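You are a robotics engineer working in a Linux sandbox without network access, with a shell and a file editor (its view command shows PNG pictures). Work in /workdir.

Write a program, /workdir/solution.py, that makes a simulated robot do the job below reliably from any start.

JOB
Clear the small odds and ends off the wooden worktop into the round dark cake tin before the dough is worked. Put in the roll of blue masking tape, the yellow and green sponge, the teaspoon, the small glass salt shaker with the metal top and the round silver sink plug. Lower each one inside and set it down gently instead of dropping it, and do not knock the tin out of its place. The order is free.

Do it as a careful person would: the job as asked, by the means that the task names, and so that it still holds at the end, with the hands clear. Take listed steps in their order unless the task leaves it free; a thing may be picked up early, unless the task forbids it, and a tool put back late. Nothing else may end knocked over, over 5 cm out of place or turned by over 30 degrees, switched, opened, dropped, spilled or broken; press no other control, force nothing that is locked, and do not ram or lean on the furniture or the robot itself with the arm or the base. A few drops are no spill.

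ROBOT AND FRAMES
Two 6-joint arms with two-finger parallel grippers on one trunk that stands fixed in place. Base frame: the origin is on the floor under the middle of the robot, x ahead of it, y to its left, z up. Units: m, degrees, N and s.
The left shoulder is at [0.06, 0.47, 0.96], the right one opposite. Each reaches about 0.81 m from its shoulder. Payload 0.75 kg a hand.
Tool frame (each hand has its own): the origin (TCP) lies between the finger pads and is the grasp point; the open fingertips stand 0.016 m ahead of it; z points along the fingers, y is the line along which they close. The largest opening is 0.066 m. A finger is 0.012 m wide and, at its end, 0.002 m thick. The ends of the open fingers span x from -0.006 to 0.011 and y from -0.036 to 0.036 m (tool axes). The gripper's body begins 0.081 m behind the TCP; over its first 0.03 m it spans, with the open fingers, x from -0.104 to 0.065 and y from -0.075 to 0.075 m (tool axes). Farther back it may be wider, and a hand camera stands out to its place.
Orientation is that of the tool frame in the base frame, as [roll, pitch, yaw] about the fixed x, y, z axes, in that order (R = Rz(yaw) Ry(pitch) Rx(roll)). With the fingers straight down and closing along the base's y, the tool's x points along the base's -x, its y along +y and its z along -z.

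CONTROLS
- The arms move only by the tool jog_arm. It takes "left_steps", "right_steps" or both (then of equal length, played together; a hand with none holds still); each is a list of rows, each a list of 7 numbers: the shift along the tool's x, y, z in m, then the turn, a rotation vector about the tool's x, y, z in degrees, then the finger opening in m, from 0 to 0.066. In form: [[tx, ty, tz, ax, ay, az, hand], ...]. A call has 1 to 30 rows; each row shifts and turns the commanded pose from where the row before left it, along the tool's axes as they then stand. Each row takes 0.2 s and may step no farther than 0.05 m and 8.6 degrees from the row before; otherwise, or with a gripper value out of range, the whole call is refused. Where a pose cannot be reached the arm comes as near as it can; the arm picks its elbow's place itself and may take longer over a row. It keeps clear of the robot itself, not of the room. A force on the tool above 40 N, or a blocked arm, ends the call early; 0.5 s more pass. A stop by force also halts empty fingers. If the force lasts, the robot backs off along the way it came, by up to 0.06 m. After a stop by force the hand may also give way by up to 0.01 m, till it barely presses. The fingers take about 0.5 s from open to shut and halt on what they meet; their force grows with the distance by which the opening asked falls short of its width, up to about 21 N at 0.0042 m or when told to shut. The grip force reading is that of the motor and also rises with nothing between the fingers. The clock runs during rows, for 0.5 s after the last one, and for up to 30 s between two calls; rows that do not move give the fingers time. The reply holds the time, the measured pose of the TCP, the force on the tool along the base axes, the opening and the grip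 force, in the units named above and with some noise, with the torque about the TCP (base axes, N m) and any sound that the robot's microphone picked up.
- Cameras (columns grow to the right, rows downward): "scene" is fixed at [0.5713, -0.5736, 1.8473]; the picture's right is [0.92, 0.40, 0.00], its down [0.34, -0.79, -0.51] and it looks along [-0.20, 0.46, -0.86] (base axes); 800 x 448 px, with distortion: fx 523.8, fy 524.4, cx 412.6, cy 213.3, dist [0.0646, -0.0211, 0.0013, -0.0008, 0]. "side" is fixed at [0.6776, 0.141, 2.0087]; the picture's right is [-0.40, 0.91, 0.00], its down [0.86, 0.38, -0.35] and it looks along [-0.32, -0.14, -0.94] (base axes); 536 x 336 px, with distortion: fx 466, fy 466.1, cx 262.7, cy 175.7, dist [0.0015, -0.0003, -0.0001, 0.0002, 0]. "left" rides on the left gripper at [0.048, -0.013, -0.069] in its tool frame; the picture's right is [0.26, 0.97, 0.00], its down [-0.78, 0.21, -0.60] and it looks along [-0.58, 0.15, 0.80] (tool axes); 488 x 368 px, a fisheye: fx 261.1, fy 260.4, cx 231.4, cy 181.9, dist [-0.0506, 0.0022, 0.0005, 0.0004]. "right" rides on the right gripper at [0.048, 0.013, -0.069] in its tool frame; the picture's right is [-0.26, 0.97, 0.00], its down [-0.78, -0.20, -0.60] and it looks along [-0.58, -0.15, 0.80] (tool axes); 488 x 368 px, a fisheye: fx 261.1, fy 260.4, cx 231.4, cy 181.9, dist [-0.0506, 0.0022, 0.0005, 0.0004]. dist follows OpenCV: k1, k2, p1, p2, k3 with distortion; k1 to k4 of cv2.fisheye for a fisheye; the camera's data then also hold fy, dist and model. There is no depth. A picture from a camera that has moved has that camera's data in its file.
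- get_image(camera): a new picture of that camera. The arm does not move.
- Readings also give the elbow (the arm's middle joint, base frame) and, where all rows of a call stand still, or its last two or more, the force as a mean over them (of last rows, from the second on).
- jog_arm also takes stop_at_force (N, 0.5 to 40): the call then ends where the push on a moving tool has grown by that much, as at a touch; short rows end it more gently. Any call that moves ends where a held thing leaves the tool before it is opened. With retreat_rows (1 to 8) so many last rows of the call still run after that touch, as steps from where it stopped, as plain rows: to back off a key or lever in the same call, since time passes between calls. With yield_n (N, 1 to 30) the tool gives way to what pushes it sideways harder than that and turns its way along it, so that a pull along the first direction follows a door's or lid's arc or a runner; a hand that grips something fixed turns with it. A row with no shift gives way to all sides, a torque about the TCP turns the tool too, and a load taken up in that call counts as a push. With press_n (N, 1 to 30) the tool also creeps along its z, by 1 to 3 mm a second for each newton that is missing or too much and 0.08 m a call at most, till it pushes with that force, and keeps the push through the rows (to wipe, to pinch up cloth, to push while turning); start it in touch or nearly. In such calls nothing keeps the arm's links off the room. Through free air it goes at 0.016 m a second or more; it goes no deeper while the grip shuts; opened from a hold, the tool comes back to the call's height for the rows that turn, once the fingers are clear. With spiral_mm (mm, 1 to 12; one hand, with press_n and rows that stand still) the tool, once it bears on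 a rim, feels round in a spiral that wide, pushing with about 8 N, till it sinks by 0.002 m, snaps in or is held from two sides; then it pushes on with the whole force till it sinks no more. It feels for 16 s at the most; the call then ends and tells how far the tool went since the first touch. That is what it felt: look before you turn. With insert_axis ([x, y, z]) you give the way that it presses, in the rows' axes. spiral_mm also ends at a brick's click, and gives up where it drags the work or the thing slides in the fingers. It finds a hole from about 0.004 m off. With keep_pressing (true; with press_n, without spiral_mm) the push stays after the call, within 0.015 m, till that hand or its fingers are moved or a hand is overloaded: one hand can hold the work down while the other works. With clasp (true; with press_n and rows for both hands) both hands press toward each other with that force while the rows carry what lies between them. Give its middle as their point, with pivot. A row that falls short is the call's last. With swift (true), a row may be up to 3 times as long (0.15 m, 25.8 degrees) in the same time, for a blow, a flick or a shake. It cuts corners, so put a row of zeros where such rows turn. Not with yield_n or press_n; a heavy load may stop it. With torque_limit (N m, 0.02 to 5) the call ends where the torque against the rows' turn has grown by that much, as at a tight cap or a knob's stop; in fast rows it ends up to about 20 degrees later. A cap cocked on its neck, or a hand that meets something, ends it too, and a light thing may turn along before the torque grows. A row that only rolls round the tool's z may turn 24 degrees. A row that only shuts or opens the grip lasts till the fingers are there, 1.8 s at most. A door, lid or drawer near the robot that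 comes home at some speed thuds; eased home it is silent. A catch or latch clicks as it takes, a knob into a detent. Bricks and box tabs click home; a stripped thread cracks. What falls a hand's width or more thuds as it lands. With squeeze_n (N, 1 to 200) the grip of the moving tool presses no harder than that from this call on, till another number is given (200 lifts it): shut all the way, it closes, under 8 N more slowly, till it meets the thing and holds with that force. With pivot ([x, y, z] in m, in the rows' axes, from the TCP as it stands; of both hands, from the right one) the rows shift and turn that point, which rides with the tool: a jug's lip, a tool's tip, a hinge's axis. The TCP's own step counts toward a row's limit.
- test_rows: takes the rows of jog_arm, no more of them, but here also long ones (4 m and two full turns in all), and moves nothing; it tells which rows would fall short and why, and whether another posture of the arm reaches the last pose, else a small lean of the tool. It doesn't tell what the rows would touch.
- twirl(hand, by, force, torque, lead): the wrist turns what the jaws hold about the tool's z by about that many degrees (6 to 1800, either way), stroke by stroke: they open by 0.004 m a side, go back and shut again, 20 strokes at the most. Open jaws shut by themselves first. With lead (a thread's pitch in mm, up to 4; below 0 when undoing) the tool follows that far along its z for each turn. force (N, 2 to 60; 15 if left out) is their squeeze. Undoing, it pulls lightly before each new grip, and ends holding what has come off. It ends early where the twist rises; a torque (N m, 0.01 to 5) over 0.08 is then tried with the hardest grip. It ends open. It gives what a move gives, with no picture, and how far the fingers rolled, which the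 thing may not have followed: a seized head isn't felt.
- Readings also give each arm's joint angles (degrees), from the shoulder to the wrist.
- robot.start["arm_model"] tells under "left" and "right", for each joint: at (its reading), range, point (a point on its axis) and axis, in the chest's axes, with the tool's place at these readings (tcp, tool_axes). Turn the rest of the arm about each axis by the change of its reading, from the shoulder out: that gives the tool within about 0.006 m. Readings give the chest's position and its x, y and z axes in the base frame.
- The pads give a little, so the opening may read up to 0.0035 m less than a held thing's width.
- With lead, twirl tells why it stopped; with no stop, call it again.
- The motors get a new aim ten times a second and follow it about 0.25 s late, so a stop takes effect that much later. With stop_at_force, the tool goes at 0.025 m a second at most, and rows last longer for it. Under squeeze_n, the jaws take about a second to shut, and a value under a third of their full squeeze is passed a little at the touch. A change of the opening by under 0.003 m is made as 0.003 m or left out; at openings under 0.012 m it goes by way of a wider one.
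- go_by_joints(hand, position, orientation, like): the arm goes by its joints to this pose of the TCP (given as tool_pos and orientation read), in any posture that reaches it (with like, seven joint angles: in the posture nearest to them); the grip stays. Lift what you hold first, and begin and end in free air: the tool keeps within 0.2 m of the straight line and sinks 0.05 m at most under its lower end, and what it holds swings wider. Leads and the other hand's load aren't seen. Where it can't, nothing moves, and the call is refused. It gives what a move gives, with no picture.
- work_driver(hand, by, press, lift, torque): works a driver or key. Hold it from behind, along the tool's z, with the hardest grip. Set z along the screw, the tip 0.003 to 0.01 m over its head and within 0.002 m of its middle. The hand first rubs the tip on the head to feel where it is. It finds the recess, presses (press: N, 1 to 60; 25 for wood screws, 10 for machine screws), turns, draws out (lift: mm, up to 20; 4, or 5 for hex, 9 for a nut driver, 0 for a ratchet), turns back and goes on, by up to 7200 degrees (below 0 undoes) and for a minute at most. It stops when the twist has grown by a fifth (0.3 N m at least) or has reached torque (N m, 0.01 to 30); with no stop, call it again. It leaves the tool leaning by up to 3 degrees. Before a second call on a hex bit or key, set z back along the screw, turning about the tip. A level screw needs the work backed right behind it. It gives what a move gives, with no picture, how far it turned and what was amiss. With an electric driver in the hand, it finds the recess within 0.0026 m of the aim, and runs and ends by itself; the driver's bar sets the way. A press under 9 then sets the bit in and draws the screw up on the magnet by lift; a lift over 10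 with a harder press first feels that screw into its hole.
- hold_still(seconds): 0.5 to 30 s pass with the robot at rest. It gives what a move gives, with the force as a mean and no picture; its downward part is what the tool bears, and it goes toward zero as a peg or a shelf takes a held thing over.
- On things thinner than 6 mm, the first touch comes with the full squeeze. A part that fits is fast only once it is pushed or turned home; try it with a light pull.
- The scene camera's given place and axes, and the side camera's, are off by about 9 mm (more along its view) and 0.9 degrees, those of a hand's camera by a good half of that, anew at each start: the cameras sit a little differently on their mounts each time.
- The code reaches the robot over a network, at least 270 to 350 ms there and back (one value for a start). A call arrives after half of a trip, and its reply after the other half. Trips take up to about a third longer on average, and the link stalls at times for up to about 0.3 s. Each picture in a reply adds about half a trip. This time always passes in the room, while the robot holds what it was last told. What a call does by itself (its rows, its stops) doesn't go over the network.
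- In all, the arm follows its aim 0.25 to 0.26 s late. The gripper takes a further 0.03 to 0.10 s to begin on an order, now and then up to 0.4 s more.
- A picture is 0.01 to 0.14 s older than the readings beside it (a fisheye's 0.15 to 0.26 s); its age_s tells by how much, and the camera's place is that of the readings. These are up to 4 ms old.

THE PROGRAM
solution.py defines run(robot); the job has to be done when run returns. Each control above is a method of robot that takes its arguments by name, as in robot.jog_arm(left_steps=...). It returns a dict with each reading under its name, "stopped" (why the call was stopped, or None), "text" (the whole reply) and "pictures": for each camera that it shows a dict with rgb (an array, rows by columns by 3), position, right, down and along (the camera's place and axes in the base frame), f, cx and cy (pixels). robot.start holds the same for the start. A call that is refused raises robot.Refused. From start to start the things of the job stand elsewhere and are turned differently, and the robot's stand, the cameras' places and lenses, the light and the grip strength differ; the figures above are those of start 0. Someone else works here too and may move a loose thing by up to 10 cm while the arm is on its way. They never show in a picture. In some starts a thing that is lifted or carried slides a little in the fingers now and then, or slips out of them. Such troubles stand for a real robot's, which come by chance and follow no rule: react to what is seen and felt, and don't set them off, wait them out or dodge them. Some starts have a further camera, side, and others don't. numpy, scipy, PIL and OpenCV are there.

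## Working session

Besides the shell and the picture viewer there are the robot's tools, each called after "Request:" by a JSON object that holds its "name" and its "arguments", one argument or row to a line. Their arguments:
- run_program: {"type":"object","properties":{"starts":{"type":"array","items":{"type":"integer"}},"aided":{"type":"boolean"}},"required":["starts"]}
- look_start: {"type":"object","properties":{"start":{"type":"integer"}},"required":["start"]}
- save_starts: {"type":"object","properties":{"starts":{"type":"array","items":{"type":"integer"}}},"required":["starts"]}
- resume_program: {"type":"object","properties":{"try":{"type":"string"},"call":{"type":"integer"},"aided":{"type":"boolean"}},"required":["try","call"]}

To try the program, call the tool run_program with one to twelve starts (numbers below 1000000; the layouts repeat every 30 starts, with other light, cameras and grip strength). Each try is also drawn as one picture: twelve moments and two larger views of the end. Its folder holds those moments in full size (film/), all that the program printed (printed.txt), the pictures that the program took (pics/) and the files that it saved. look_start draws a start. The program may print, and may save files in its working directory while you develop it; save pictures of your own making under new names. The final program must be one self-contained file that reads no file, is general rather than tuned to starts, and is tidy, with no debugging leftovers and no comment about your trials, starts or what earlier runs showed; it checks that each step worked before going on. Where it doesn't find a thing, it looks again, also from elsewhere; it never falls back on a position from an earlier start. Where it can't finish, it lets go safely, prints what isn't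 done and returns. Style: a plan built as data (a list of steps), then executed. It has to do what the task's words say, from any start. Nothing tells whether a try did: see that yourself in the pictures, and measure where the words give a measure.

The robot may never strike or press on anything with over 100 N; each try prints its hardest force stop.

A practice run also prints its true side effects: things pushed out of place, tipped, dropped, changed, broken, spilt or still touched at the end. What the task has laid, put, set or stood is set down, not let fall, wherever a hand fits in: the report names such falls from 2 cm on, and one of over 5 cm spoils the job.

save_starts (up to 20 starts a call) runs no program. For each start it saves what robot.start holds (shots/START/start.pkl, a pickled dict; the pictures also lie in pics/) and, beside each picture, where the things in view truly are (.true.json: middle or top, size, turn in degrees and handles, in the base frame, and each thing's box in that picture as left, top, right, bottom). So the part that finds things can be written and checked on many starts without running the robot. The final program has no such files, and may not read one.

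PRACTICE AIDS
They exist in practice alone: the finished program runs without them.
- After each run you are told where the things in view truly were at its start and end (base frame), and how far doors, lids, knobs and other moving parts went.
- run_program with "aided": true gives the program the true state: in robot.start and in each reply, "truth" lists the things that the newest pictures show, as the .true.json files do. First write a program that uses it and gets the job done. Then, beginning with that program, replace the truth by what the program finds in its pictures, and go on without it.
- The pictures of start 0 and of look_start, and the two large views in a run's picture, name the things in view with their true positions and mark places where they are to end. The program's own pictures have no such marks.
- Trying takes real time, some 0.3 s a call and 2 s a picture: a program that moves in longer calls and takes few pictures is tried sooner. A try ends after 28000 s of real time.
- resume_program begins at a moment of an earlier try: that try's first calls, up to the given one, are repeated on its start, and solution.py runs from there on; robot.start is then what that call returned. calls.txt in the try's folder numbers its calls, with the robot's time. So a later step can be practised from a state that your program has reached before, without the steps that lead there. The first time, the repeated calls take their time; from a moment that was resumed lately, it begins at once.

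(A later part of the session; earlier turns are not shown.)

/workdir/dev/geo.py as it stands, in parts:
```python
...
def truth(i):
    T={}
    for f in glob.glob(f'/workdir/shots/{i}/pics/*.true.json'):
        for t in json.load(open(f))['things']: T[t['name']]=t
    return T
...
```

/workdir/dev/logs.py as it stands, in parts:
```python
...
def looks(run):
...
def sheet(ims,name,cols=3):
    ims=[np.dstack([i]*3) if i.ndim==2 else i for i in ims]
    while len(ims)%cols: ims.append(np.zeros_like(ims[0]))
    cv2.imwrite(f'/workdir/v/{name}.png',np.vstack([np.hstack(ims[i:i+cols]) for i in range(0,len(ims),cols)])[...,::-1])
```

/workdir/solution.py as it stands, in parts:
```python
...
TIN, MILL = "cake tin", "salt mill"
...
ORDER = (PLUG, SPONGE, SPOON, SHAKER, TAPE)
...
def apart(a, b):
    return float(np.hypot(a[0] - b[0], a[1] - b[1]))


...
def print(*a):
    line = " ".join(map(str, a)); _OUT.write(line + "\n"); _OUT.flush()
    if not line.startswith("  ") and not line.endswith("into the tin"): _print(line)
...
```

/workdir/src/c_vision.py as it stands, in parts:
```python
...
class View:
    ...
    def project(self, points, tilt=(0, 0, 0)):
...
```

Request:
{"name": "run_program", "arguments": {
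  "starts": [31,34,36,41],
  "aided": true
}}

```text
start 31: the program ran to its end; ended at 1687 s after 669 calls; force stops 0; side effects: teaspoon was dropped, not set down; sink sink drain1 plug was dropped, not set down; salt shaker was dropped, not set down; masking tape was dropped, not set down; picture: runs/036_start31/film.png
truly, at the start (base frame, m): masking tape middle [0.445, 0.431, 0.912], turned -25.0 degrees; cake tin middle [0.402, -0.024, 0.937], turned -77.0 degrees; sponge middle [0.43, -0.4, 0.916]; teaspoon middle [0.434, 0.239, 0.907], turned 19.0 degrees; salt shaker middle [0.31, 0.196, 0.944], turned 24.0 degrees; plug middle [0.328, -0.25, 0.913], turned -14.0 degrees
truly, at the end (base frame, m): masking tape middle [0.419, 0.009, 0.945], turned -63.0 degrees; cake tin middle [0.401, -0.025, 0.937], turned -78.0 degrees; sponge middle [0.381, 0.009, 0.925]; teaspoon middle [0.448, 0.013, 0.911], turned -52.0 degrees; salt shaker middle [0.415, -0.091, 0.957], turned 14.0 degrees; plug middle [0.395, -0.046, 0.917], turned -15.0 degrees; salt mill middle [0.45, -0.53, 0.99], turned -90.0 degrees; kitchen scale tare button middle [0.309, 0.755, 0.919], slid to -0.0 (shut 0.0, open 0.002); kitchen scale middle [0.395, 0.81, 0.909], turned -90.0 degrees
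truly, parts that move: kitchen scale tare button slides from 0 (shut) to 2 (open) mm: -0 at the start, -0 to -0 on the way, -0 at the end; right pantry cupboard door turns from 0 (shut) to 108 (open) degrees: 0 at the start, 0 to 0 on the way, 0 at the end
_tin sponge -> ['-'] true [0.398, 0.003, 0.933] tilt None
Setback: TEST drop of the teaspoon
search_tin sponge -> ['sponge [ 2 -3] z5.0'] true [0.406, 0.015, 0.926] tilt None
search_tin plug -> ['-'] true [0.409, -0.043, 0.917] tilt 0
search_tin teaspoon -> ['-'] true [0.446, 0.015, 0.937] tilt 28
search_tin sponge -> ['sponge [ 2 -2] z4.1'] true [0.406, 0.015, 0.926] tilt None
search_tin plug -> ['-'] true [0.409, -0.043, 0.917] tilt 0
search_tin teaspoon -> ['-'] true [0.446, 0.015, 0.937] tilt 28
search_tin sponge -> ['sponge [ 2 -2] z4.1'] true [0.406, 0.015, 0.926] tilt None
search_tin plug -> ['-'] true [0.409, -0.043, 0.917] tilt 0
search_tin teaspoon -> ['-'] true [0.446, 0.015, 0.937] tilt 28
   !! 1004s  ["right hand out of reach, approached as far as the arm can: row 1 (row 1: the arm can't t
Setback: TEST drop of the salt shaker
search_tin salt shaker -> ['-', '-'] true [0.415, -0.091, 0.957] tilt 35
search_tin plug -> ['-'] true [0.395, -0.046, 0.917] tilt 0
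search_tin teaspoon -> ['-'] true [0.448, 0.013, 0.911] tilt 18
search_tin salt shaker -> ['-', '-'] true [0.415, -0.091, 0.957] tilt 35
search_tin plug -> ['-'] true [0.395, -0.046, 0.917] tilt 0
search_tin teaspoon -> ['-'] true [0.448, 0.013, 0.911] tilt 18
search_tin salt shaker -> ['-', '-'] true [0.415, -0.091, 0.957] tilt 35
search_tin plug -> ['-'] true [0.395, -0.046, 0.917] tilt 0
search_tin teaspoon -> ['-'] true [0.448, 0.013, 0.911] tilt 18
Setback: TEST drop of the masking tape
search_tin masking tape -> ['-'] true [0.419, 0.009, 0.945] tilt 18
search_tin salt shaker -> ['-', '-'] true [0.415, -0.091, 0.957] tilt 34
search_tin plug -> ['-'] true [0.395, -0.046, 0.917] tilt 0
search_tin teaspoon -> ['-'] true [0.448, 0.013, 0.911] tilt 18
search_tin masking tape -> ['-'] true [0.419, 0.009, 0.945] tilt 18
search_tin salt shaker -> ['-', '-'] true [0.415, -0.091, 0.957] tilt 34
search_tin plug -> ['-'] true [0.395, -0.046, 0.917] tilt 0
search_tin teaspoon -> ['-'] true [0.448, 0.013, 0.911] tilt 18
search_tin masking tape -> ['-'] true [0.419, 0.009, 0.945] tilt 18
search_tin salt shaker -> ['-', '-'] true [0.415, -0.091, 0.957] tilt 34
search_tin plug -> ['-'] true [0.395, -0.046, 0.917] tilt 0
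search_tin teaspoon -> ['-'] true [0.448, 0.013, 0.911] tilt 18
Not done: the plug has not been set down in the tin; the teaspoon has not been set down in the tin; the salt shaker has not been set down in the tin; the masking tape has not been set down in the tin
cpu 1241 robot 1686.9

start 34: the program ran to its end; ended at 2334 s after 909 calls; force stops 0; side effects: salt shaker was dropped, not set down; sink sink drain1 plug was dropped, not set down; teaspoon was dropped, not set down; sponge was dropped, not set down; picture: runs/036_start34/film.png
truly, at the start (base frame, m): masking tape middle [0.427, 0.397, 0.912], turned -32.0 degrees; cake tin middle [0.436, -0.014, 0.937], turned 104.0 degrees; sponge middle [0.515, -0.328, 0.916]; teaspoon middle [0.557, 0.303, 0.907], turned 71.0 degrees; salt shaker middle [0.464, 0.274, 0.944], turned -29.0 degrees; plug middle [0.368, -0.201, 0.913], turned -93.0 degrees; salt mill middle [0.5, -0.53, 0.99], turned -90.0 degrees
truly, at the end (base frame, m): masking tape middle [0.477, -0.013, 0.948], turned -91.0 degrees; cake tin middle [0.436, -0.014, 0.937], turned 104.0 degrees; sponge middle [0.441, 0.018, 0.931]; teaspoon middle [0.441, 0.04, 0.938], turned 158.0 degrees; salt shaker middle [0.414, -0.074, 0.951], turned -49.0 degrees; plug middle [0.437, -0.028, 0.917], turned -95.0 degrees; salt mill middle [0.5, -0.53, 0.99], turned -90.0 degrees; kitchen scale tare button middle [0.359, 0.755, 0.919], slid to -0.0 (shut 0.0, open 0.002); kitchen scale middle [0.445, 0.81, 0.909], turned -90.0 degrees
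truly, parts that move: kitchen scale tare button slides from 0 (shut) to 2 (open) mm: -0 at the start, -0 to -0 on the way, -0 at the end; top tool unit drawer slides from 0 (shut) to 475 (open) mm: 0 at the start, 0 to 0 on the way, 0 at the end
.015, 0.933] tilt None
search_tin plug -> ['-'] true [0.437, -0.028, 0.917] tilt 0
search_tin teaspoon -> ['-'] true [0.426, 0.026, 0.944] tilt 46
search_tin sponge -> ['-'] true [0.438, 0.015, 0.933] tilt None
search_tin plug -> ['-'] true [0.437, -0.028, 0.917] tilt 0
search_tin teaspoon -> ['-'] true [0.426, 0.026, 0.944] tilt 46
Setback: TEST drop of the salt shaker
search_tin sponge -> ['-'] true [0.44, 0.016, 0.932] tilt None
search_tin plug -> ['-'] true [0.437, -0.028, 0.917] tilt 0
search_tin salt shaker -> ['-', '-'] true [0.414, -0.074, 0.955] tilt 37
search_tin teaspoon -> ['-'] true [0.435, 0.033, 0.941] tilt 46
search_tin sponge -> ['-'] true [0.44, 0.016, 0.932] tilt None
search_tin plug -> ['-'] true [0.437, -0.028, 0.917] tilt 0
search_tin salt shaker -> ['-', '-'] true [0.414, -0.074, 0.955] tilt 37
search_tin teaspoon -> ['-'] true [0.435, 0.033, 0.941] tilt 46
search_tin sponge -> ['-'] true [0.44, 0.016, 0.932] tilt None
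search_tin plug -> ['-'] true [0.437, -0.028, 0.917] tilt 0
search_tin salt shaker -> ['-', '-'] true [0.414, -0.074, 0.955] tilt 37
search_tin teaspoon -> ['-'] true [0.435, 0.033, 0.941] tilt 46
Setback: TEST drop of the masking tape
search_tin plug -> ['-'] true [0.437, -0.028, 0.917] tilt 0
search_tin masking tape -> ['-'] true [0.477, -0.013, 0.948] tilt 38
search_tin sponge -> ['sponge [-2  1] z3.2'] true [0.441, 0.018, 0.931] tilt None
search_tin salt shaker -> ['-', '-'] true [0.414, -0.074, 0.951] tilt 33
search_tin teaspoon -> ['-'] true [0.441, 0.04, 0.938] tilt 50
search_tin plug -> ['-'] true [0.437, -0.028, 0.917] tilt 0
search_tin masking tape -> ['-'] true [0.477, -0.013, 0.948] tilt 38
search_tin sponge -> ['sponge [-1  1] z2.9'] true [0.441, 0.018, 0.931] tilt None
search_tin salt shaker -> ['-', '-'] true [0.414, -0.074, 0.951] tilt 33
search_tin teaspoon -> ['-'] true [0.441, 0.04, 0.938] tilt 50
search_tin plug -> ['-'] true [0.437, -0.028, 0.917] tilt 0
search_tin masking tape -> ['-'] true [0.477, -0.013, 0.948] tilt 38
search_tin sponge -> ['sponge [-2  2] z1.9'] true [0.441, 0.018, 0.931] tilt None
search_tin salt shaker -> ['-', '-'] true [0.414, -0.074, 0.951] tilt 33
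search_tin teaspoon -> ['-'] true [0.441, 0.04, 0.938] tilt 50
Not done: the plug has not been set down in the tin; the sponge has not been set down in the tin; the teaspoon has not been set down in the tin; the salt shaker has not been set down in the tin; the masking tape has not been set down in the tin
cpu 1772 robot 2333.7

start 36: the program ran to its end; ended at 3683 s after 1347 calls; force stops 0; side effects: teaspoon was dropped, not set down; salt shaker was dropped, not set down; sink sink drain1 plug was dropped, not set down; sponge was dropped, not set down; picture: runs/036_start36/film.png
truly, at the start (base frame, m): masking tape middle [0.424, 0.362, 0.912], turned 105.0 degrees; cake tin middle [0.4, -0.052, 0.937], turned -83.0 degrees; sponge middle [0.388, -0.379, 0.916]; teaspoon middle [0.454, 0.15, 0.907], turned -137.0 degrees; salt shaker middle [0.351, 0.11, 0.944], turned -104.0 degrees; plug middle [0.416, -0.233, 0.913], turned 123.0 degrees
truly, at the end (base frame, m): masking tape middle [0.375, -0.08, 0.957], turned 14.0 degrees; cake tin middle [0.4, -0.051, 0.937], turned -83.0 degrees; sponge middle [0.381, -0.101, 0.925]; teaspoon middle [0.435, -0.018, 0.911], turned -57.0 degrees; salt shaker middle [0.392, 0.0, 0.927], turned -175.0 degrees; plug middle [0.401, -0.056, 0.917], turned 149.0 degrees; salt mill middle [0.45, -0.53, 0.99], turned -90.0 degrees; kitchen scale tare button middle [0.309, 0.755, 0.919], slid to -0.0 (shut 0.0, open 0.002); kitchen scale middle [0.395, 0.81, 0.909], turned -90.0 degrees
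truly, parts that move: kitchen scale tare button slides from 0 (shut) to 2 (open) mm: -0 at the start, -0 to -0 on the way, -0 at the end; top tool unit drawer slides from 0 (shut) to 475 (open) mm: 0 at the start, 0 to 0 on the way, 0 at the end; right pantry cupboard door turns from 0 (shut) to 108 (open) degrees: 0 at the start, 0 to 0 on the way, 0 at the end; second tool unit drawer slides from 0 (shut) to 475 (open) mm: 0 at the start, 0 to 0 on the way, 0 at the end
 at its 
search_tin sponge -> ['-'] true [0.381, -0.101, 0.925] tilt None
   !! 3107s  ['right hand out of reach, approached as far as the arm can: row 4 (row 4: joint 6 at its 
search_tin teaspoon -> ['-'] true [0.435, -0.018, 0.911] tilt 18
search_tin plug -> ['-'] true [0.401, -0.056, 0.917] tilt 0
search_tin masking tape -> ['g tape [ 0 -2] z42.1'] true [0.375, -0.08, 0.957] tilt 12
search_tin salt shaker -> ['shaker [  3 -12] z2.6', '-'] true [0.392, 0.0, 0.927] tilt 100
search_tin sponge -> ['sponge [ 1 -4] z17.2'] true [0.381, -0.101, 0.925] tilt None
search_tin teaspoon -> ['-'] true [0.435, -0.018, 0.911] tilt 18
Setback: the salt shaker is not where it was
search_tin plug -> ['-'] true [0.401, -0.056, 0.917] tilt 0
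   !! 3385s  ['right hand out of reach, approached as far as the arm can: row 4 (row 4: joint 6 at its 
search_tin masking tape -> ['g tape [-1 -5] z41.7'] true [0.375, -0.08, 0.957] tilt 12
   !! 3392s  ['right hand out of reach, approached as far as the arm can: row 3 (row 3: joint 6 at its 
search_tin salt shaker -> ['shaker [  6 -15] z2.0', '-'] true [0.392, 0.0, 0.927] tilt 100
   !! 3405s  ['right hand out of reach, approached as far as the arm can: row 4 (row 4: joint 6 at its 
search_tin sponge -> ['sponge [ 0 -7] z16.4'] true [0.381, -0.101, 0.925] tilt None
   !! 3413s  ['right hand out of reach, approached as far as the arm can: row 3 (row 3: joint 6 at its 
search_tin teaspoon -> ['-'] true [0.435, -0.018, 0.911] tilt 18
search_tin plug -> ['-'] true [0.401, -0.056, 0.917] tilt 0
search_tin masking tape -> ['g tape [-2 -4] z42.3'] true [0.375, -0.08, 0.957] tilt 12
search_tin salt shaker -> ['shaker [  1 -14] z2.3', '-'] true [0.392, 0.0, 0.927] tilt 100
search_tin sponge -> ['sponge [ 0 -6] z17.4'] true [0.381, -0.101, 0.925] tilt None
search_tin teaspoon -> ['-'] true [0.435, -0.018, 0.911] tilt 18
search_tin plug -> ['-'] true [0.401, -0.056, 0.917] tilt 0
search_tin masking tape -> ['g tape [-1 -3] z42.1'] true [0.375, -0.08, 0.957] tilt 12
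search_tin salt shaker -> ['shaker [  7 -12] z2.7', '-'] true [0.392, 0.0, 0.927] tilt 100
search_tin sponge -> ['-'] true [0.381, -0.101, 0.925] tilt None
search_tin teaspoon -> ['-'] true [0.435, -0.018, 0.911] tilt 18
Not done: the plug has not been set down in the tin; the sponge has not been set down in the tin; the teaspoon has not been set down in the tin; the salt shaker has not been set down in the tin; the masking tape has not been set down in the tin
cpu 2478 robot 3683.0

start 41: the program ran to its end; ended at 2254 s after 819 calls; force stops 0; side effects: sink sink drain1 plug was dropped, not set down; salt shaker was dropped, not set down; picture: runs/036_start41/film.png
truly, at the start (base frame, m): masking tape middle [0.426, 0.303, 0.912], turned 4.0 degrees; cake tin middle [0.374, -0.078, 0.937], turned -178.0 degrees; sponge middle [0.444, -0.477, 0.916]; teaspoon middle [0.476, 0.108, 0.907], turned -19.0 degrees; salt shaker middle [0.39, 0.205, 0.944], turned 176.0 degrees; plug middle [0.415, -0.323, 0.913], turned 156.0 degrees; kitchen scale tare button middle [0.309, 0.705, 0.919], slid to -0.0 (shut 0.0, open 0.002); kitchen scale middle [0.395, 0.76, 0.909], turned -90.0 degrees
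truly, at the end (base frame, m): masking tape middle [0.362, -0.099, 0.947], turned -12.0 degrees; cake tin middle [0.374, -0.077, 0.937], turned -178.0 degrees; sponge middle [0.345, -0.114, 0.92]; teaspoon middle [0.365, -0.062, 0.912], turned -57.0 degrees; salt shaker middle [0.42, -0.026, 0.927], turned 56.0 degrees; plug middle [0.421, -0.071, 0.917], turned 173.0 degrees; salt mill middle [0.45, -0.58, 0.99], turned -90.0 degrees; kitchen scale tare button middle [0.309, 0.705, 0.919], slid to -0.0 (shut 0.0, open 0.002); kitchen scale middle [0.395, 0.76, 0.909], turned -90.0 degrees
truly, parts that move: kitchen scale tare button slides from 0 (shut) to 2 (open) mm: -0 at the start, -0 to -0 on the way, -0 at the end; top tool unit drawer slides from 0 (shut) to 475 (open) mm: 0 at the start, 0 to 0 on the way, 0 at the end; right pantry cupboard door turns from 0 (shut) to 108 (open) degrees: 0 at the start, 0 to 0 on the way, 0 at the end; left pantry cupboard door turns from 0 (shut) to 108 (open) degrees: 0 at the start, 0 to 0 on the way, 0 at the end; second tool unit drawer slides from 0 (shut) to 475 (open) mm: 0 at the start, 0 to 0 on the way, 0 at the end
teaspoon -> ['-'] true [0.369, -0.057, 0.917] tilt 44
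Setback: TEST drop of the salt shaker
search_tin plug -> ['-'] true [0.421, -0.071, 0.917] tilt 0
search_tin teaspoon -> ['-'] true [0.368, -0.058, 0.916] tilt 34
search_tin salt shaker -> ['shaker [-13 -41] z33.3', '-'] true [0.42, -0.027, 0.927] tilt 86
search_tin plug -> ['-'] true [0.421, -0.071, 0.917] tilt 0
search_tin teaspoon -> ['-'] true [0.368, -0.058, 0.916] tilt 34
search_tin salt shaker -> ['shaker [-16 -48] z31.5', '-'] true [0.42, -0.027, 0.927] tilt 86
search_tin plug -> ['-'] true [0.421, -0.071, 0.917] tilt 0
search_tin teaspoon -> ['-'] true [0.368, -0.058, 0.916] tilt 34
search_tin salt shaker -> ['shaker [-14 -42] z33.1', '-'] true [0.42, -0.027, 0.927] tilt 86
Setback: TEST drop of the masking tape
search_tin plug -> ['-'] true [0.421, -0.071, 0.917] tilt 0
search_tin teaspoon -> ['-'] true [0.367, -0.059, 0.916] tilt 23
search_tin masking tape -> ['g tape [ 5 -2] z36.1'] true [0.367, -0.109, 0.947] tilt 3
search_tin salt shaker -> ['-', '-'] true [0.42, -0.027, 0.927] tilt 86
search_tin plug -> ['-'] true [0.421, -0.071, 0.917] tilt 0
search_tin teaspoon -> ['-'] true [0.367, -0.059, 0.916] tilt 23
search_tin masking tape -> ['g tape [4 0] z37.0'] true [0.367, -0.109, 0.947] tilt 3
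search_tin salt shaker -> ['shaker [-12 -45] z32.2', '-'] true [0.42, -0.027, 0.927] tilt 86
search_tin plug -> ['-'] true [0.421, -0.071, 0.917] tilt 0
search_tin teaspoon -> ['-'] true [0.367, -0.059, 0.916] tilt 23
search_tin masking tape -> ['g tape [2 1] z37.1'] true [0.367, -0.109, 0.947] tilt 3
search_tin salt shaker -> ['shaker [-14 -51] z31.3', '-'] true [0.42, -0.027, 0.927] tilt 86
search_tin plug -> ['-'] true [0.421, -0.071, 0.917] tilt 0
search_tin teaspoon -> ['-'] true [0.365, -0.062, 0.912] tilt 15
search_tin salt shaker -> ['shaker [-16 -45] z32.6', '-'] true [0.42, -0.026, 0.927] tilt 87
search_tin plug -> ['-'] true [0.421, -0.071, 0.917] tilt 0
search_tin teaspoon -> ['-'] true [0.365, -0.062, 0.912] tilt 15
search_tin salt shaker -> ['shaker [-13 -51] z31.5', '-'] true [0.42, -0.026, 0.927] tilt 87
search_tin plug -> ['-'] true [0.421, -0.071, 0.917] tilt 0
search_tin teaspoon -> ['-'] true [0.365, -0.062, 0.912] tilt 15
search_tin salt shaker -> ['shaker [-14 -47] z32.6', '-'] true [0.42, -0.026, 0.927] tilt 87
Not done: the plug has not been set down in the tin; the teaspoon has not been set down in the tin; the salt shaker has not been set down in the tin
cpu 1472 robot 2254.0
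```

```bash
cd /workdir; cp dev/final_034.py solution.py; cat > dev/t1.py <<'EOF'
from logs import *
import pickle
out={}
for run in ('036_start31','036_start34','036_start36','036_start41'):
    L=looks(run); keep=[]; last=None; n=0
    for v in L:
        if TIN not in v.poses: continue
        lean=np.degrees(np.arccos(-v.rot[2,2]))
        if abs(v.pivot[2]-1.11)<0.02 and apart(v.pivot,v.poses[TIN])<0.06 and 15<lean<25 and v.load is None:
            key=tuple(tuple(np.round(np.array(v.truth[m]['centre'])/0.02)) if m in v.truth else 0 for m in ORDER)
            n=n+1 if key==last else 0; last=key
            if n<3: keep.append(v)
    out[run]=keep; print(run,len(L),len(keep),flush=True)
pickle.dump(out,open('/workdir/dev/intin.pkl','wb'))
EOF
(cd dev; timeout 500 python t1.py > t1.out 2>&1 &) ; sleep 1; echo started
```

```text
started
```

Request:
{"name": "run_program", "arguments": {
  "starts": [160,161,162,163]
}}

```text
start 160: the program ran to its end; ended at 613 s after 219 calls; force stops 0; side effects: none; picture: runs/037_start160/film.png
truly, at the start (base frame, m): masking tape middle [0.377, 0.376, 0.912], turned -140.0 degrees; cake tin middle [0.433, -0.09, 0.937], turned -90.0 degrees; sponge middle [0.43, -0.284, 0.916]; teaspoon middle [0.407, 0.043, 0.907], turned 179.0 degrees; salt shaker middle [0.311, 0.238, 0.944], turned -21.0 degrees; plug middle [0.305, -0.402, 0.913], turned 69.0 degrees
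truly, at the end (base frame, m): masking tape middle [0.421, -0.121, 0.953], turned 150.0 degrees; cake tin middle [0.433, -0.09, 0.937], turned -90.0 degrees; sponge middle [0.412, -0.126, 0.92]; teaspoon middle [0.426, -0.12, 0.94], turned 139.0 degrees; salt shaker middle [0.433, -0.035, 0.948], turned -51.0 degrees; plug middle [0.484, -0.078, 0.917], turned 90.0 degrees; salt mill middle [0.45, -0.58, 0.99], turned -90.0 degrees; kitchen scale tare button middle [0.309, 0.705, 0.919], slid to -0.0 (shut 0.0, open 0.002); kitchen scale middle [0.395, 0.76, 0.909], turned -90.0 degrees
truly, parts that move: kitchen scale tare button slides from 0 (shut) to 2 (open) mm: -0 at the start, -0 to -0 on the way, -0 at the end; right pantry cupboard door turns from 0 (shut) to 108 (open) degrees: 0 at the start, 0 to 0 on the way, 0 at the end; left pantry cupboard door turns from 0 (shut) to 108 (open) degrees: 0 at the start, 0 to 0 on the way, 0 at the end
plug: right hand, into the tin
plug: right hand, into the tin
plug: right hand, into the tin
sponge: right hand, into the tin
teaspoon: left hand, to a handier place
teaspoon: right hand, into the tin
salt shaker: left hand, into the tin
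masking tape: left hand, to a handier place
masking tape: right hand, into the tin
All five things have been set down in the tin.

start 161: the program ran to its end; ended at 491 s after 182 calls; force stops 0; side effects: none; picture: runs/037_start161/film.png
truly, at the start (base frame, m): masking tape middle [0.426, 0.303, 0.912], turned 4.0 degrees; cake tin middle [0.374, -0.078, 0.937], turned -178.0 degrees; sponge middle [0.444, -0.477, 0.916]; teaspoon middle [0.476, 0.108, 0.907], turned -19.0 degrees; salt shaker middle [0.39, 0.205, 0.944], turned 176.0 degrees; plug middle [0.415, -0.323, 0.913], turned 156.0 degrees; kitchen scale tare button middle [0.309, 0.705, 0.919], slid to -0.0 (shut 0.0, open 0.002); kitchen scale middle [0.395, 0.76, 0.909], turned -90.0 degrees
truly, at the end (base frame, m): masking tape middle [0.366, -0.087, 0.948], turned -42.0 degrees; cake tin middle [0.374, -0.078, 0.937], turned -178.0 degrees; sponge middle [0.352, -0.112, 0.92]; teaspoon middle [0.343, -0.083, 0.937], turned -56.0 degrees; salt shaker middle [0.377, -0.013, 0.948], turned 147.0 degrees; plug middle [0.426, -0.066, 0.917], turned 176.0 degrees; salt mill middle [0.45, -0.58, 0.99], turned -90.0 degrees; kitchen scale tare button middle [0.309, 0.705, 0.919], slid to -0.0 (shut 0.0, open 0.002); kitchen scale middle [0.395, 0.76, 0.909], turned -90.0 degrees
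truly, parts that move: kitchen scale tare button slides from 0 (shut) to 2 (open) mm: -0 at the start, -0 to -0 on the way, -0 at the end
plug: right hand, into the tin
plug: right hand, into the tin
plug: right hand, into the tin
sponge: right hand, into the tin
teaspoon: left hand, into the tin
salt shaker: left hand, into the tin
masking tape: left hand, into the tin
All five things have been set down in the tin.

start 162: the program ran to its end; ended at 611 s after 244 calls; force stops 0; side effects: none; picture: runs/037_start162/film.png
truly, at the start (base frame, m): masking tape middle [0.44, 0.416, 0.912], turned -65.0 degrees; cake tin middle [0.376, -0.079, 0.937], turned -70.0 degrees; sponge middle [0.471, -0.31, 0.916]; teaspoon middle [0.423, 0.154, 0.907], turned 77.0 degrees; salt shaker middle [0.312, 0.241, 0.944], turned -121.0 degrees; plug middle [0.319, -0.312, 0.913], turned 47.0 degrees
truly, at the end (base frame, m): masking tape middle [0.372, -0.095, 0.95], turned -129.0 degrees; cake tin middle [0.376, -0.079, 0.937], turned -70.0 degrees; sponge middle [0.36, -0.117, 0.92]; teaspoon middle [0.373, -0.11, 0.94], turned 152.0 degrees; salt shaker middle [0.379, -0.02, 0.948], turned -152.0 degrees; plug middle [0.425, -0.065, 0.917], turned 61.0 degrees; salt mill middle [0.45, -0.53, 0.99], turned -90.0 degrees; kitchen scale tare button middle [0.309, 0.755, 0.919], slid to -0.0 (shut 0.0, open 0.002); kitchen scale middle [0.395, 0.81, 0.909], turned -90.0 degrees
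truly, parts that move: kitchen scale tare button slides from 0 (shut) to 2 (open) mm: -0 at the start, -0 to -0 on the way, -0 at the end; right pantry cupboard door turns from 0 (shut) to 108 (open) degrees: 0 at the start, 0 to 0 on the way, 0 at the end; left pantry cupboard door turns from 0 (shut) to 108 (open) degrees: 0 at the start, 0 to 0 on the way, 0 at the end; second tool unit drawer slides from 0 (shut) to 475 (open) mm: 0 at the start, 0 to 0 on the way, 0 at the end
plug: right hand, into the tin
sponge: right hand, into the tin
teaspoon: left hand, into the tin
Setback: the load has left the left hand
teaspoon: left hand, into the tin
Setback: the load has left the left hand
teaspoon: left hand, into the tin
salt shaker: left hand, into the tin
masking tape: left hand, into the tin
All five things have been set down in the tin.

start 163: the program ran to its end; ended at 492 s after 183 calls; force stops 0; side effects: none; picture: runs/037_start163/film.png
truly, at the start (base frame, m): masking tape middle [0.426, 0.355, 0.912], turned 93.0 degrees; cake tin middle [0.384, -0.053, 0.937], turned 94.0 degrees; sponge middle [0.49, -0.24, 0.916]; teaspoon middle [0.383, 0.133, 0.907], turned 9.0 degrees; salt shaker middle [0.379, 0.208, 0.944], turned 84.0 degrees; plug middle [0.396, -0.255, 0.913], turned -51.0 degrees; salt mill middle [0.45, -0.48, 0.99], turned -90.0 degrees
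truly, at the end (base frame, m): masking tape middle [0.379, -0.07, 0.951], turned 52.0 degrees; cake tin middle [0.381, -0.053, 0.937], turned 94.0 degrees; sponge middle [0.36, -0.092, 0.92]; teaspoon middle [0.357, -0.071, 0.94], turned -42.0 degrees; salt shaker middle [0.372, 0.005, 0.948], turned 70.0 degrees; plug middle [0.433, -0.042, 0.917], turned -36.0 degrees; salt mill middle [0.45, -0.48, 0.99], turned -90.0 degrees; kitchen scale tare button middle [0.309, 0.805, 0.919], slid to -0.0 (shut 0.0, open 0.002); kitchen scale middle [0.395, 0.86, 0.909], turned -90.0 degrees
truly, parts that move: kitchen scale tare button slides from 0 (shut) to 2 (open) mm: -0 at the start, -0 to -0 on the way, -0 at the end
plug: right hand, into the tin
sponge: right hand, into the tin
teaspoon: left hand, to a handier place
teaspoon: left hand, into the tin
salt shaker: left hand, into the tin
masking tape: left hand, into the tin
All five things have been set down in the tin.
```

```bash
cd /workdir; cat dev/t1.out
```

```text
036_start31 280 0
036_start34 394 0
036_start36 561 15
036_start41 326 15
```

```bash
cd /workdir/dev; cat > t2.py <<'EOF'
from logs import *
out={}
for run in ('036_start31','036_start34','036_start36','036_start41'):
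    L=looks(run); keep=[]; last=None; n=0
    for v in L:
        if TIN not in v.poses: continue
        lean=np.degrees(np.arccos(-v.rot[2,2]))
        if abs(v.pivot[2]-1.11)<0.03 and apart(v.pivot,v.poses[TIN])<0.07 and 10<lean<30 and v.load is None:
            key=sum(m in v.truth and apart(v.truth[m]['centre'],v.poses[TIN])<0.1 for m in ORDER)
            n=n+1 if key==last else 0; last=key
            if n<3: keep.append(v)
    out[run]=keep; print(run,len(L),len(keep),[np.round(v.pivot,2).tolist() for v in L[10:16]],flush=True)
pickle.dump(out,open('/workdir/dev/intin.pkl','wb'))
ims=[]
for run,keep in out.items():
    for v in keep[::3][:5]:
        c=v.project(np.r_[v.poses[TIN][:2],0.92],v.tilt).astype(int); 
        a=np.pad(v.picture['rgb'],((150,150),(150,150),(0,0)))[c[1]+30:c[1]+270,c[0]+30:c[0]+270]
        ims.append(a)
sheet(ims,'a',5)
EOF
time timeout 170 python t2.py
```

```text
036_start31 280 0 [[0.28, -0.26, 1.01], [0.31, -0.26, 0.95], [0.44, -0.04, 1.04], [0.45, -0.05, 1.02], [0.36, -0.17, 1.16], [0.36, -0.31, 1.16]]
036_start34 394 0 [[0.36, 0.44, 1.16], [0.36, 0.56, 1.16], [0.36, -0.17, 1.16], [0.36, -0.31, 1.16], [0.36, -0.44, 1.16], [0.36, -0.56, 1.16]]
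036_start36 561 15 [[0.39, -0.26, 1.01], [0.41, -0.24, 0.95], [0.39, -0.0, 1.04], [0.39, -0.0, 1.02], [0.36, -0.17, 1.16], [0.36, -0.31, 1.16]]
036_start41 326 15 [[0.41, -0.33, 1.02], [0.41, -0.32, 0.95], [0.42, -0.07, 1.03], [0.42, -0.07, 1.02], [0.36, -0.17, 1.16], [0.36, -0.31, 1.16]]
real	0m5.791s
user	0m3.415s
sys	0m2.511s
```

View /workdir/v/a.png

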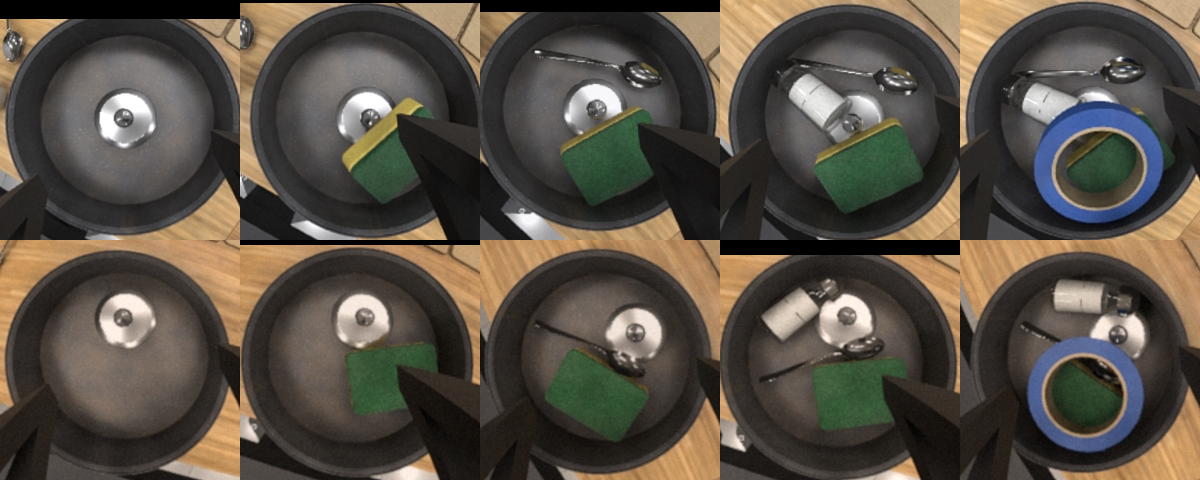

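View /workdir/runs/037_start162/film.png

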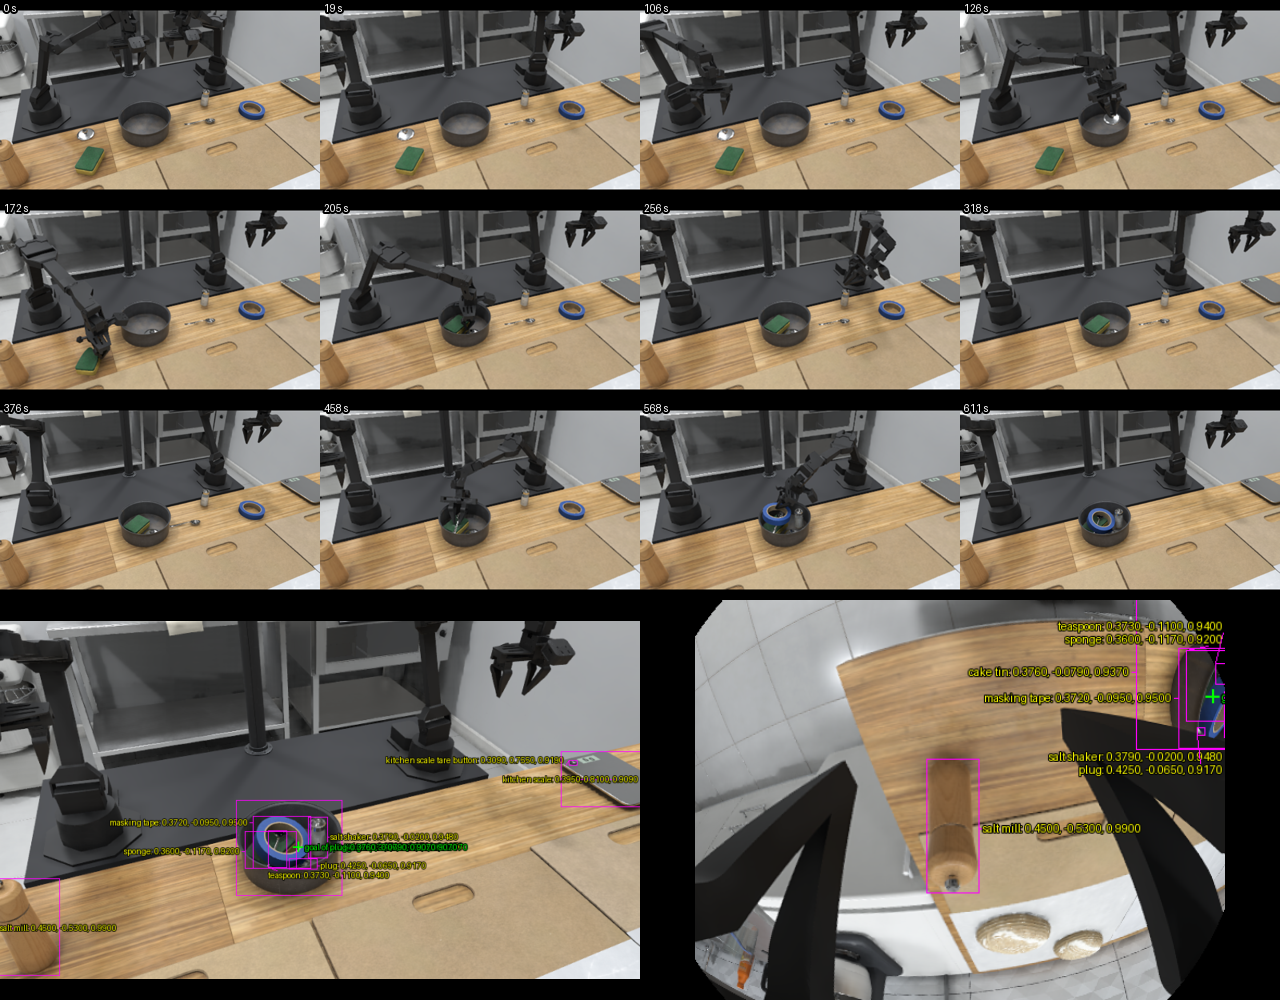

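```bash
cd /workdir; mkdir -p dev/src_036 && cp src/*.py dev/src_036/ && cp dev/src_034/*.py src/; cmp solution.py dev/final_034.py && echo "solution.py is the validated build"; python -m py_compile solution.py && rm -rf __pycache__; grep -nE "open\(|pickle|truth|_DROP|start ?[0-9]|TODO|debug" solution.py | grep -v "def open_wide\|opening" ; grep -n "^import\|^from" solution.py
for r in 035_start17{4,5,6,7,8,9} 037_start16{0,1,2,3}; do echo "== $r"; grep -B1 -E "^Setback" runs/$r/printed.txt | grep -v '^--' | paste -sd'|'; tail -n1 runs/$r/printed.txt; done
python - <<'EOF'
import cv2,numpy as np
ims=[cv2.imread(f'/workdir/runs/037_start{s}/film.png')[620:980,:640] for s in (160,161,163)]
cv2.imwrite('/workdir/v/end.png',np.vstack(ims))
EOF
```

```text
solution.py is the validated build
11:import copy
12:from contextlib import contextmanager
13:from dataclasses import dataclass
15:import cv2
16:import numpy as np
17:from scipy.spatial.transform import Rotation
== 035_start174

All five things have been set down in the tin.
== 035_start175
teaspoon: left hand, into the tin|Setback: the load has left the left hand|salt shaker: left hand, into the tin|Setback: the load has left the left hand
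Not done: the salt shaker slipped over the tin and was not set down
== 035_start176
plug: right hand, into the tin|Setback: the load has left the right hand|salt shaker: right hand, into the tin|Setback: the load has left the right hand
All five things have been set down in the tin.
== 035_start177

All five things have been set down in the tin.
== 035_start178

All five things have been set down in the tin.
== 035_start179
plug: right hand, into the tin|Setback: the load has left the right hand
All five things have been set down in the tin.
== 037_start160

All five things have been set down in the tin.
== 037_start161

All five things have been set down in the tin.
== 037_start162
teaspoon: left hand, into the tin|Setback: the load has left the left hand|teaspoon: left hand, into the tin|Setback: the load has left the left hand
All five things have been set down in the tin.
== 037_start163

All five things have been set down in the tin.
```

View /workdir/v/end.png

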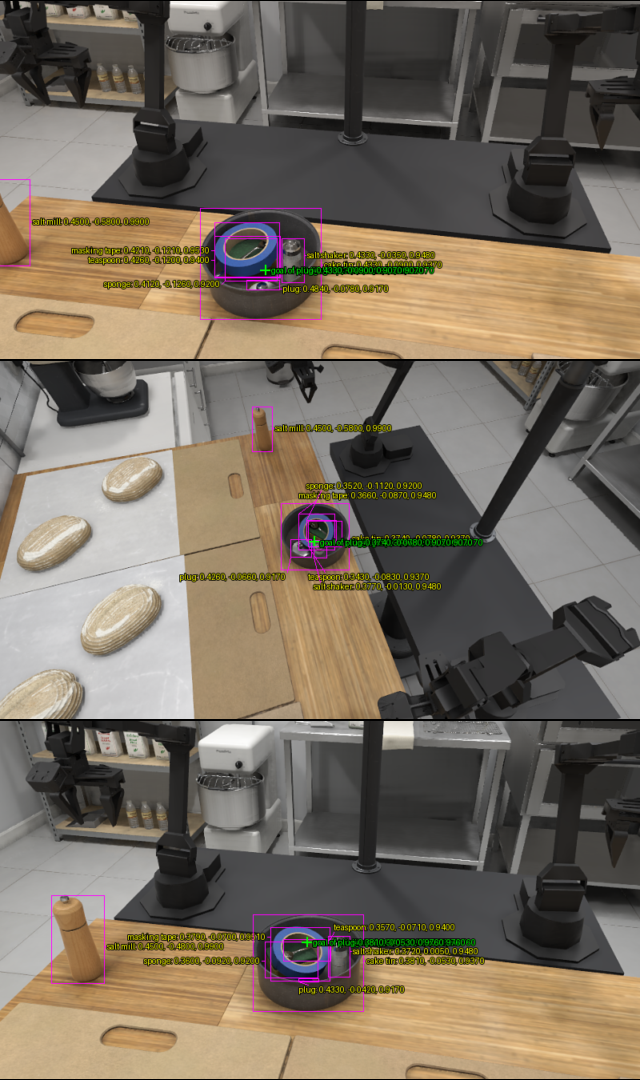

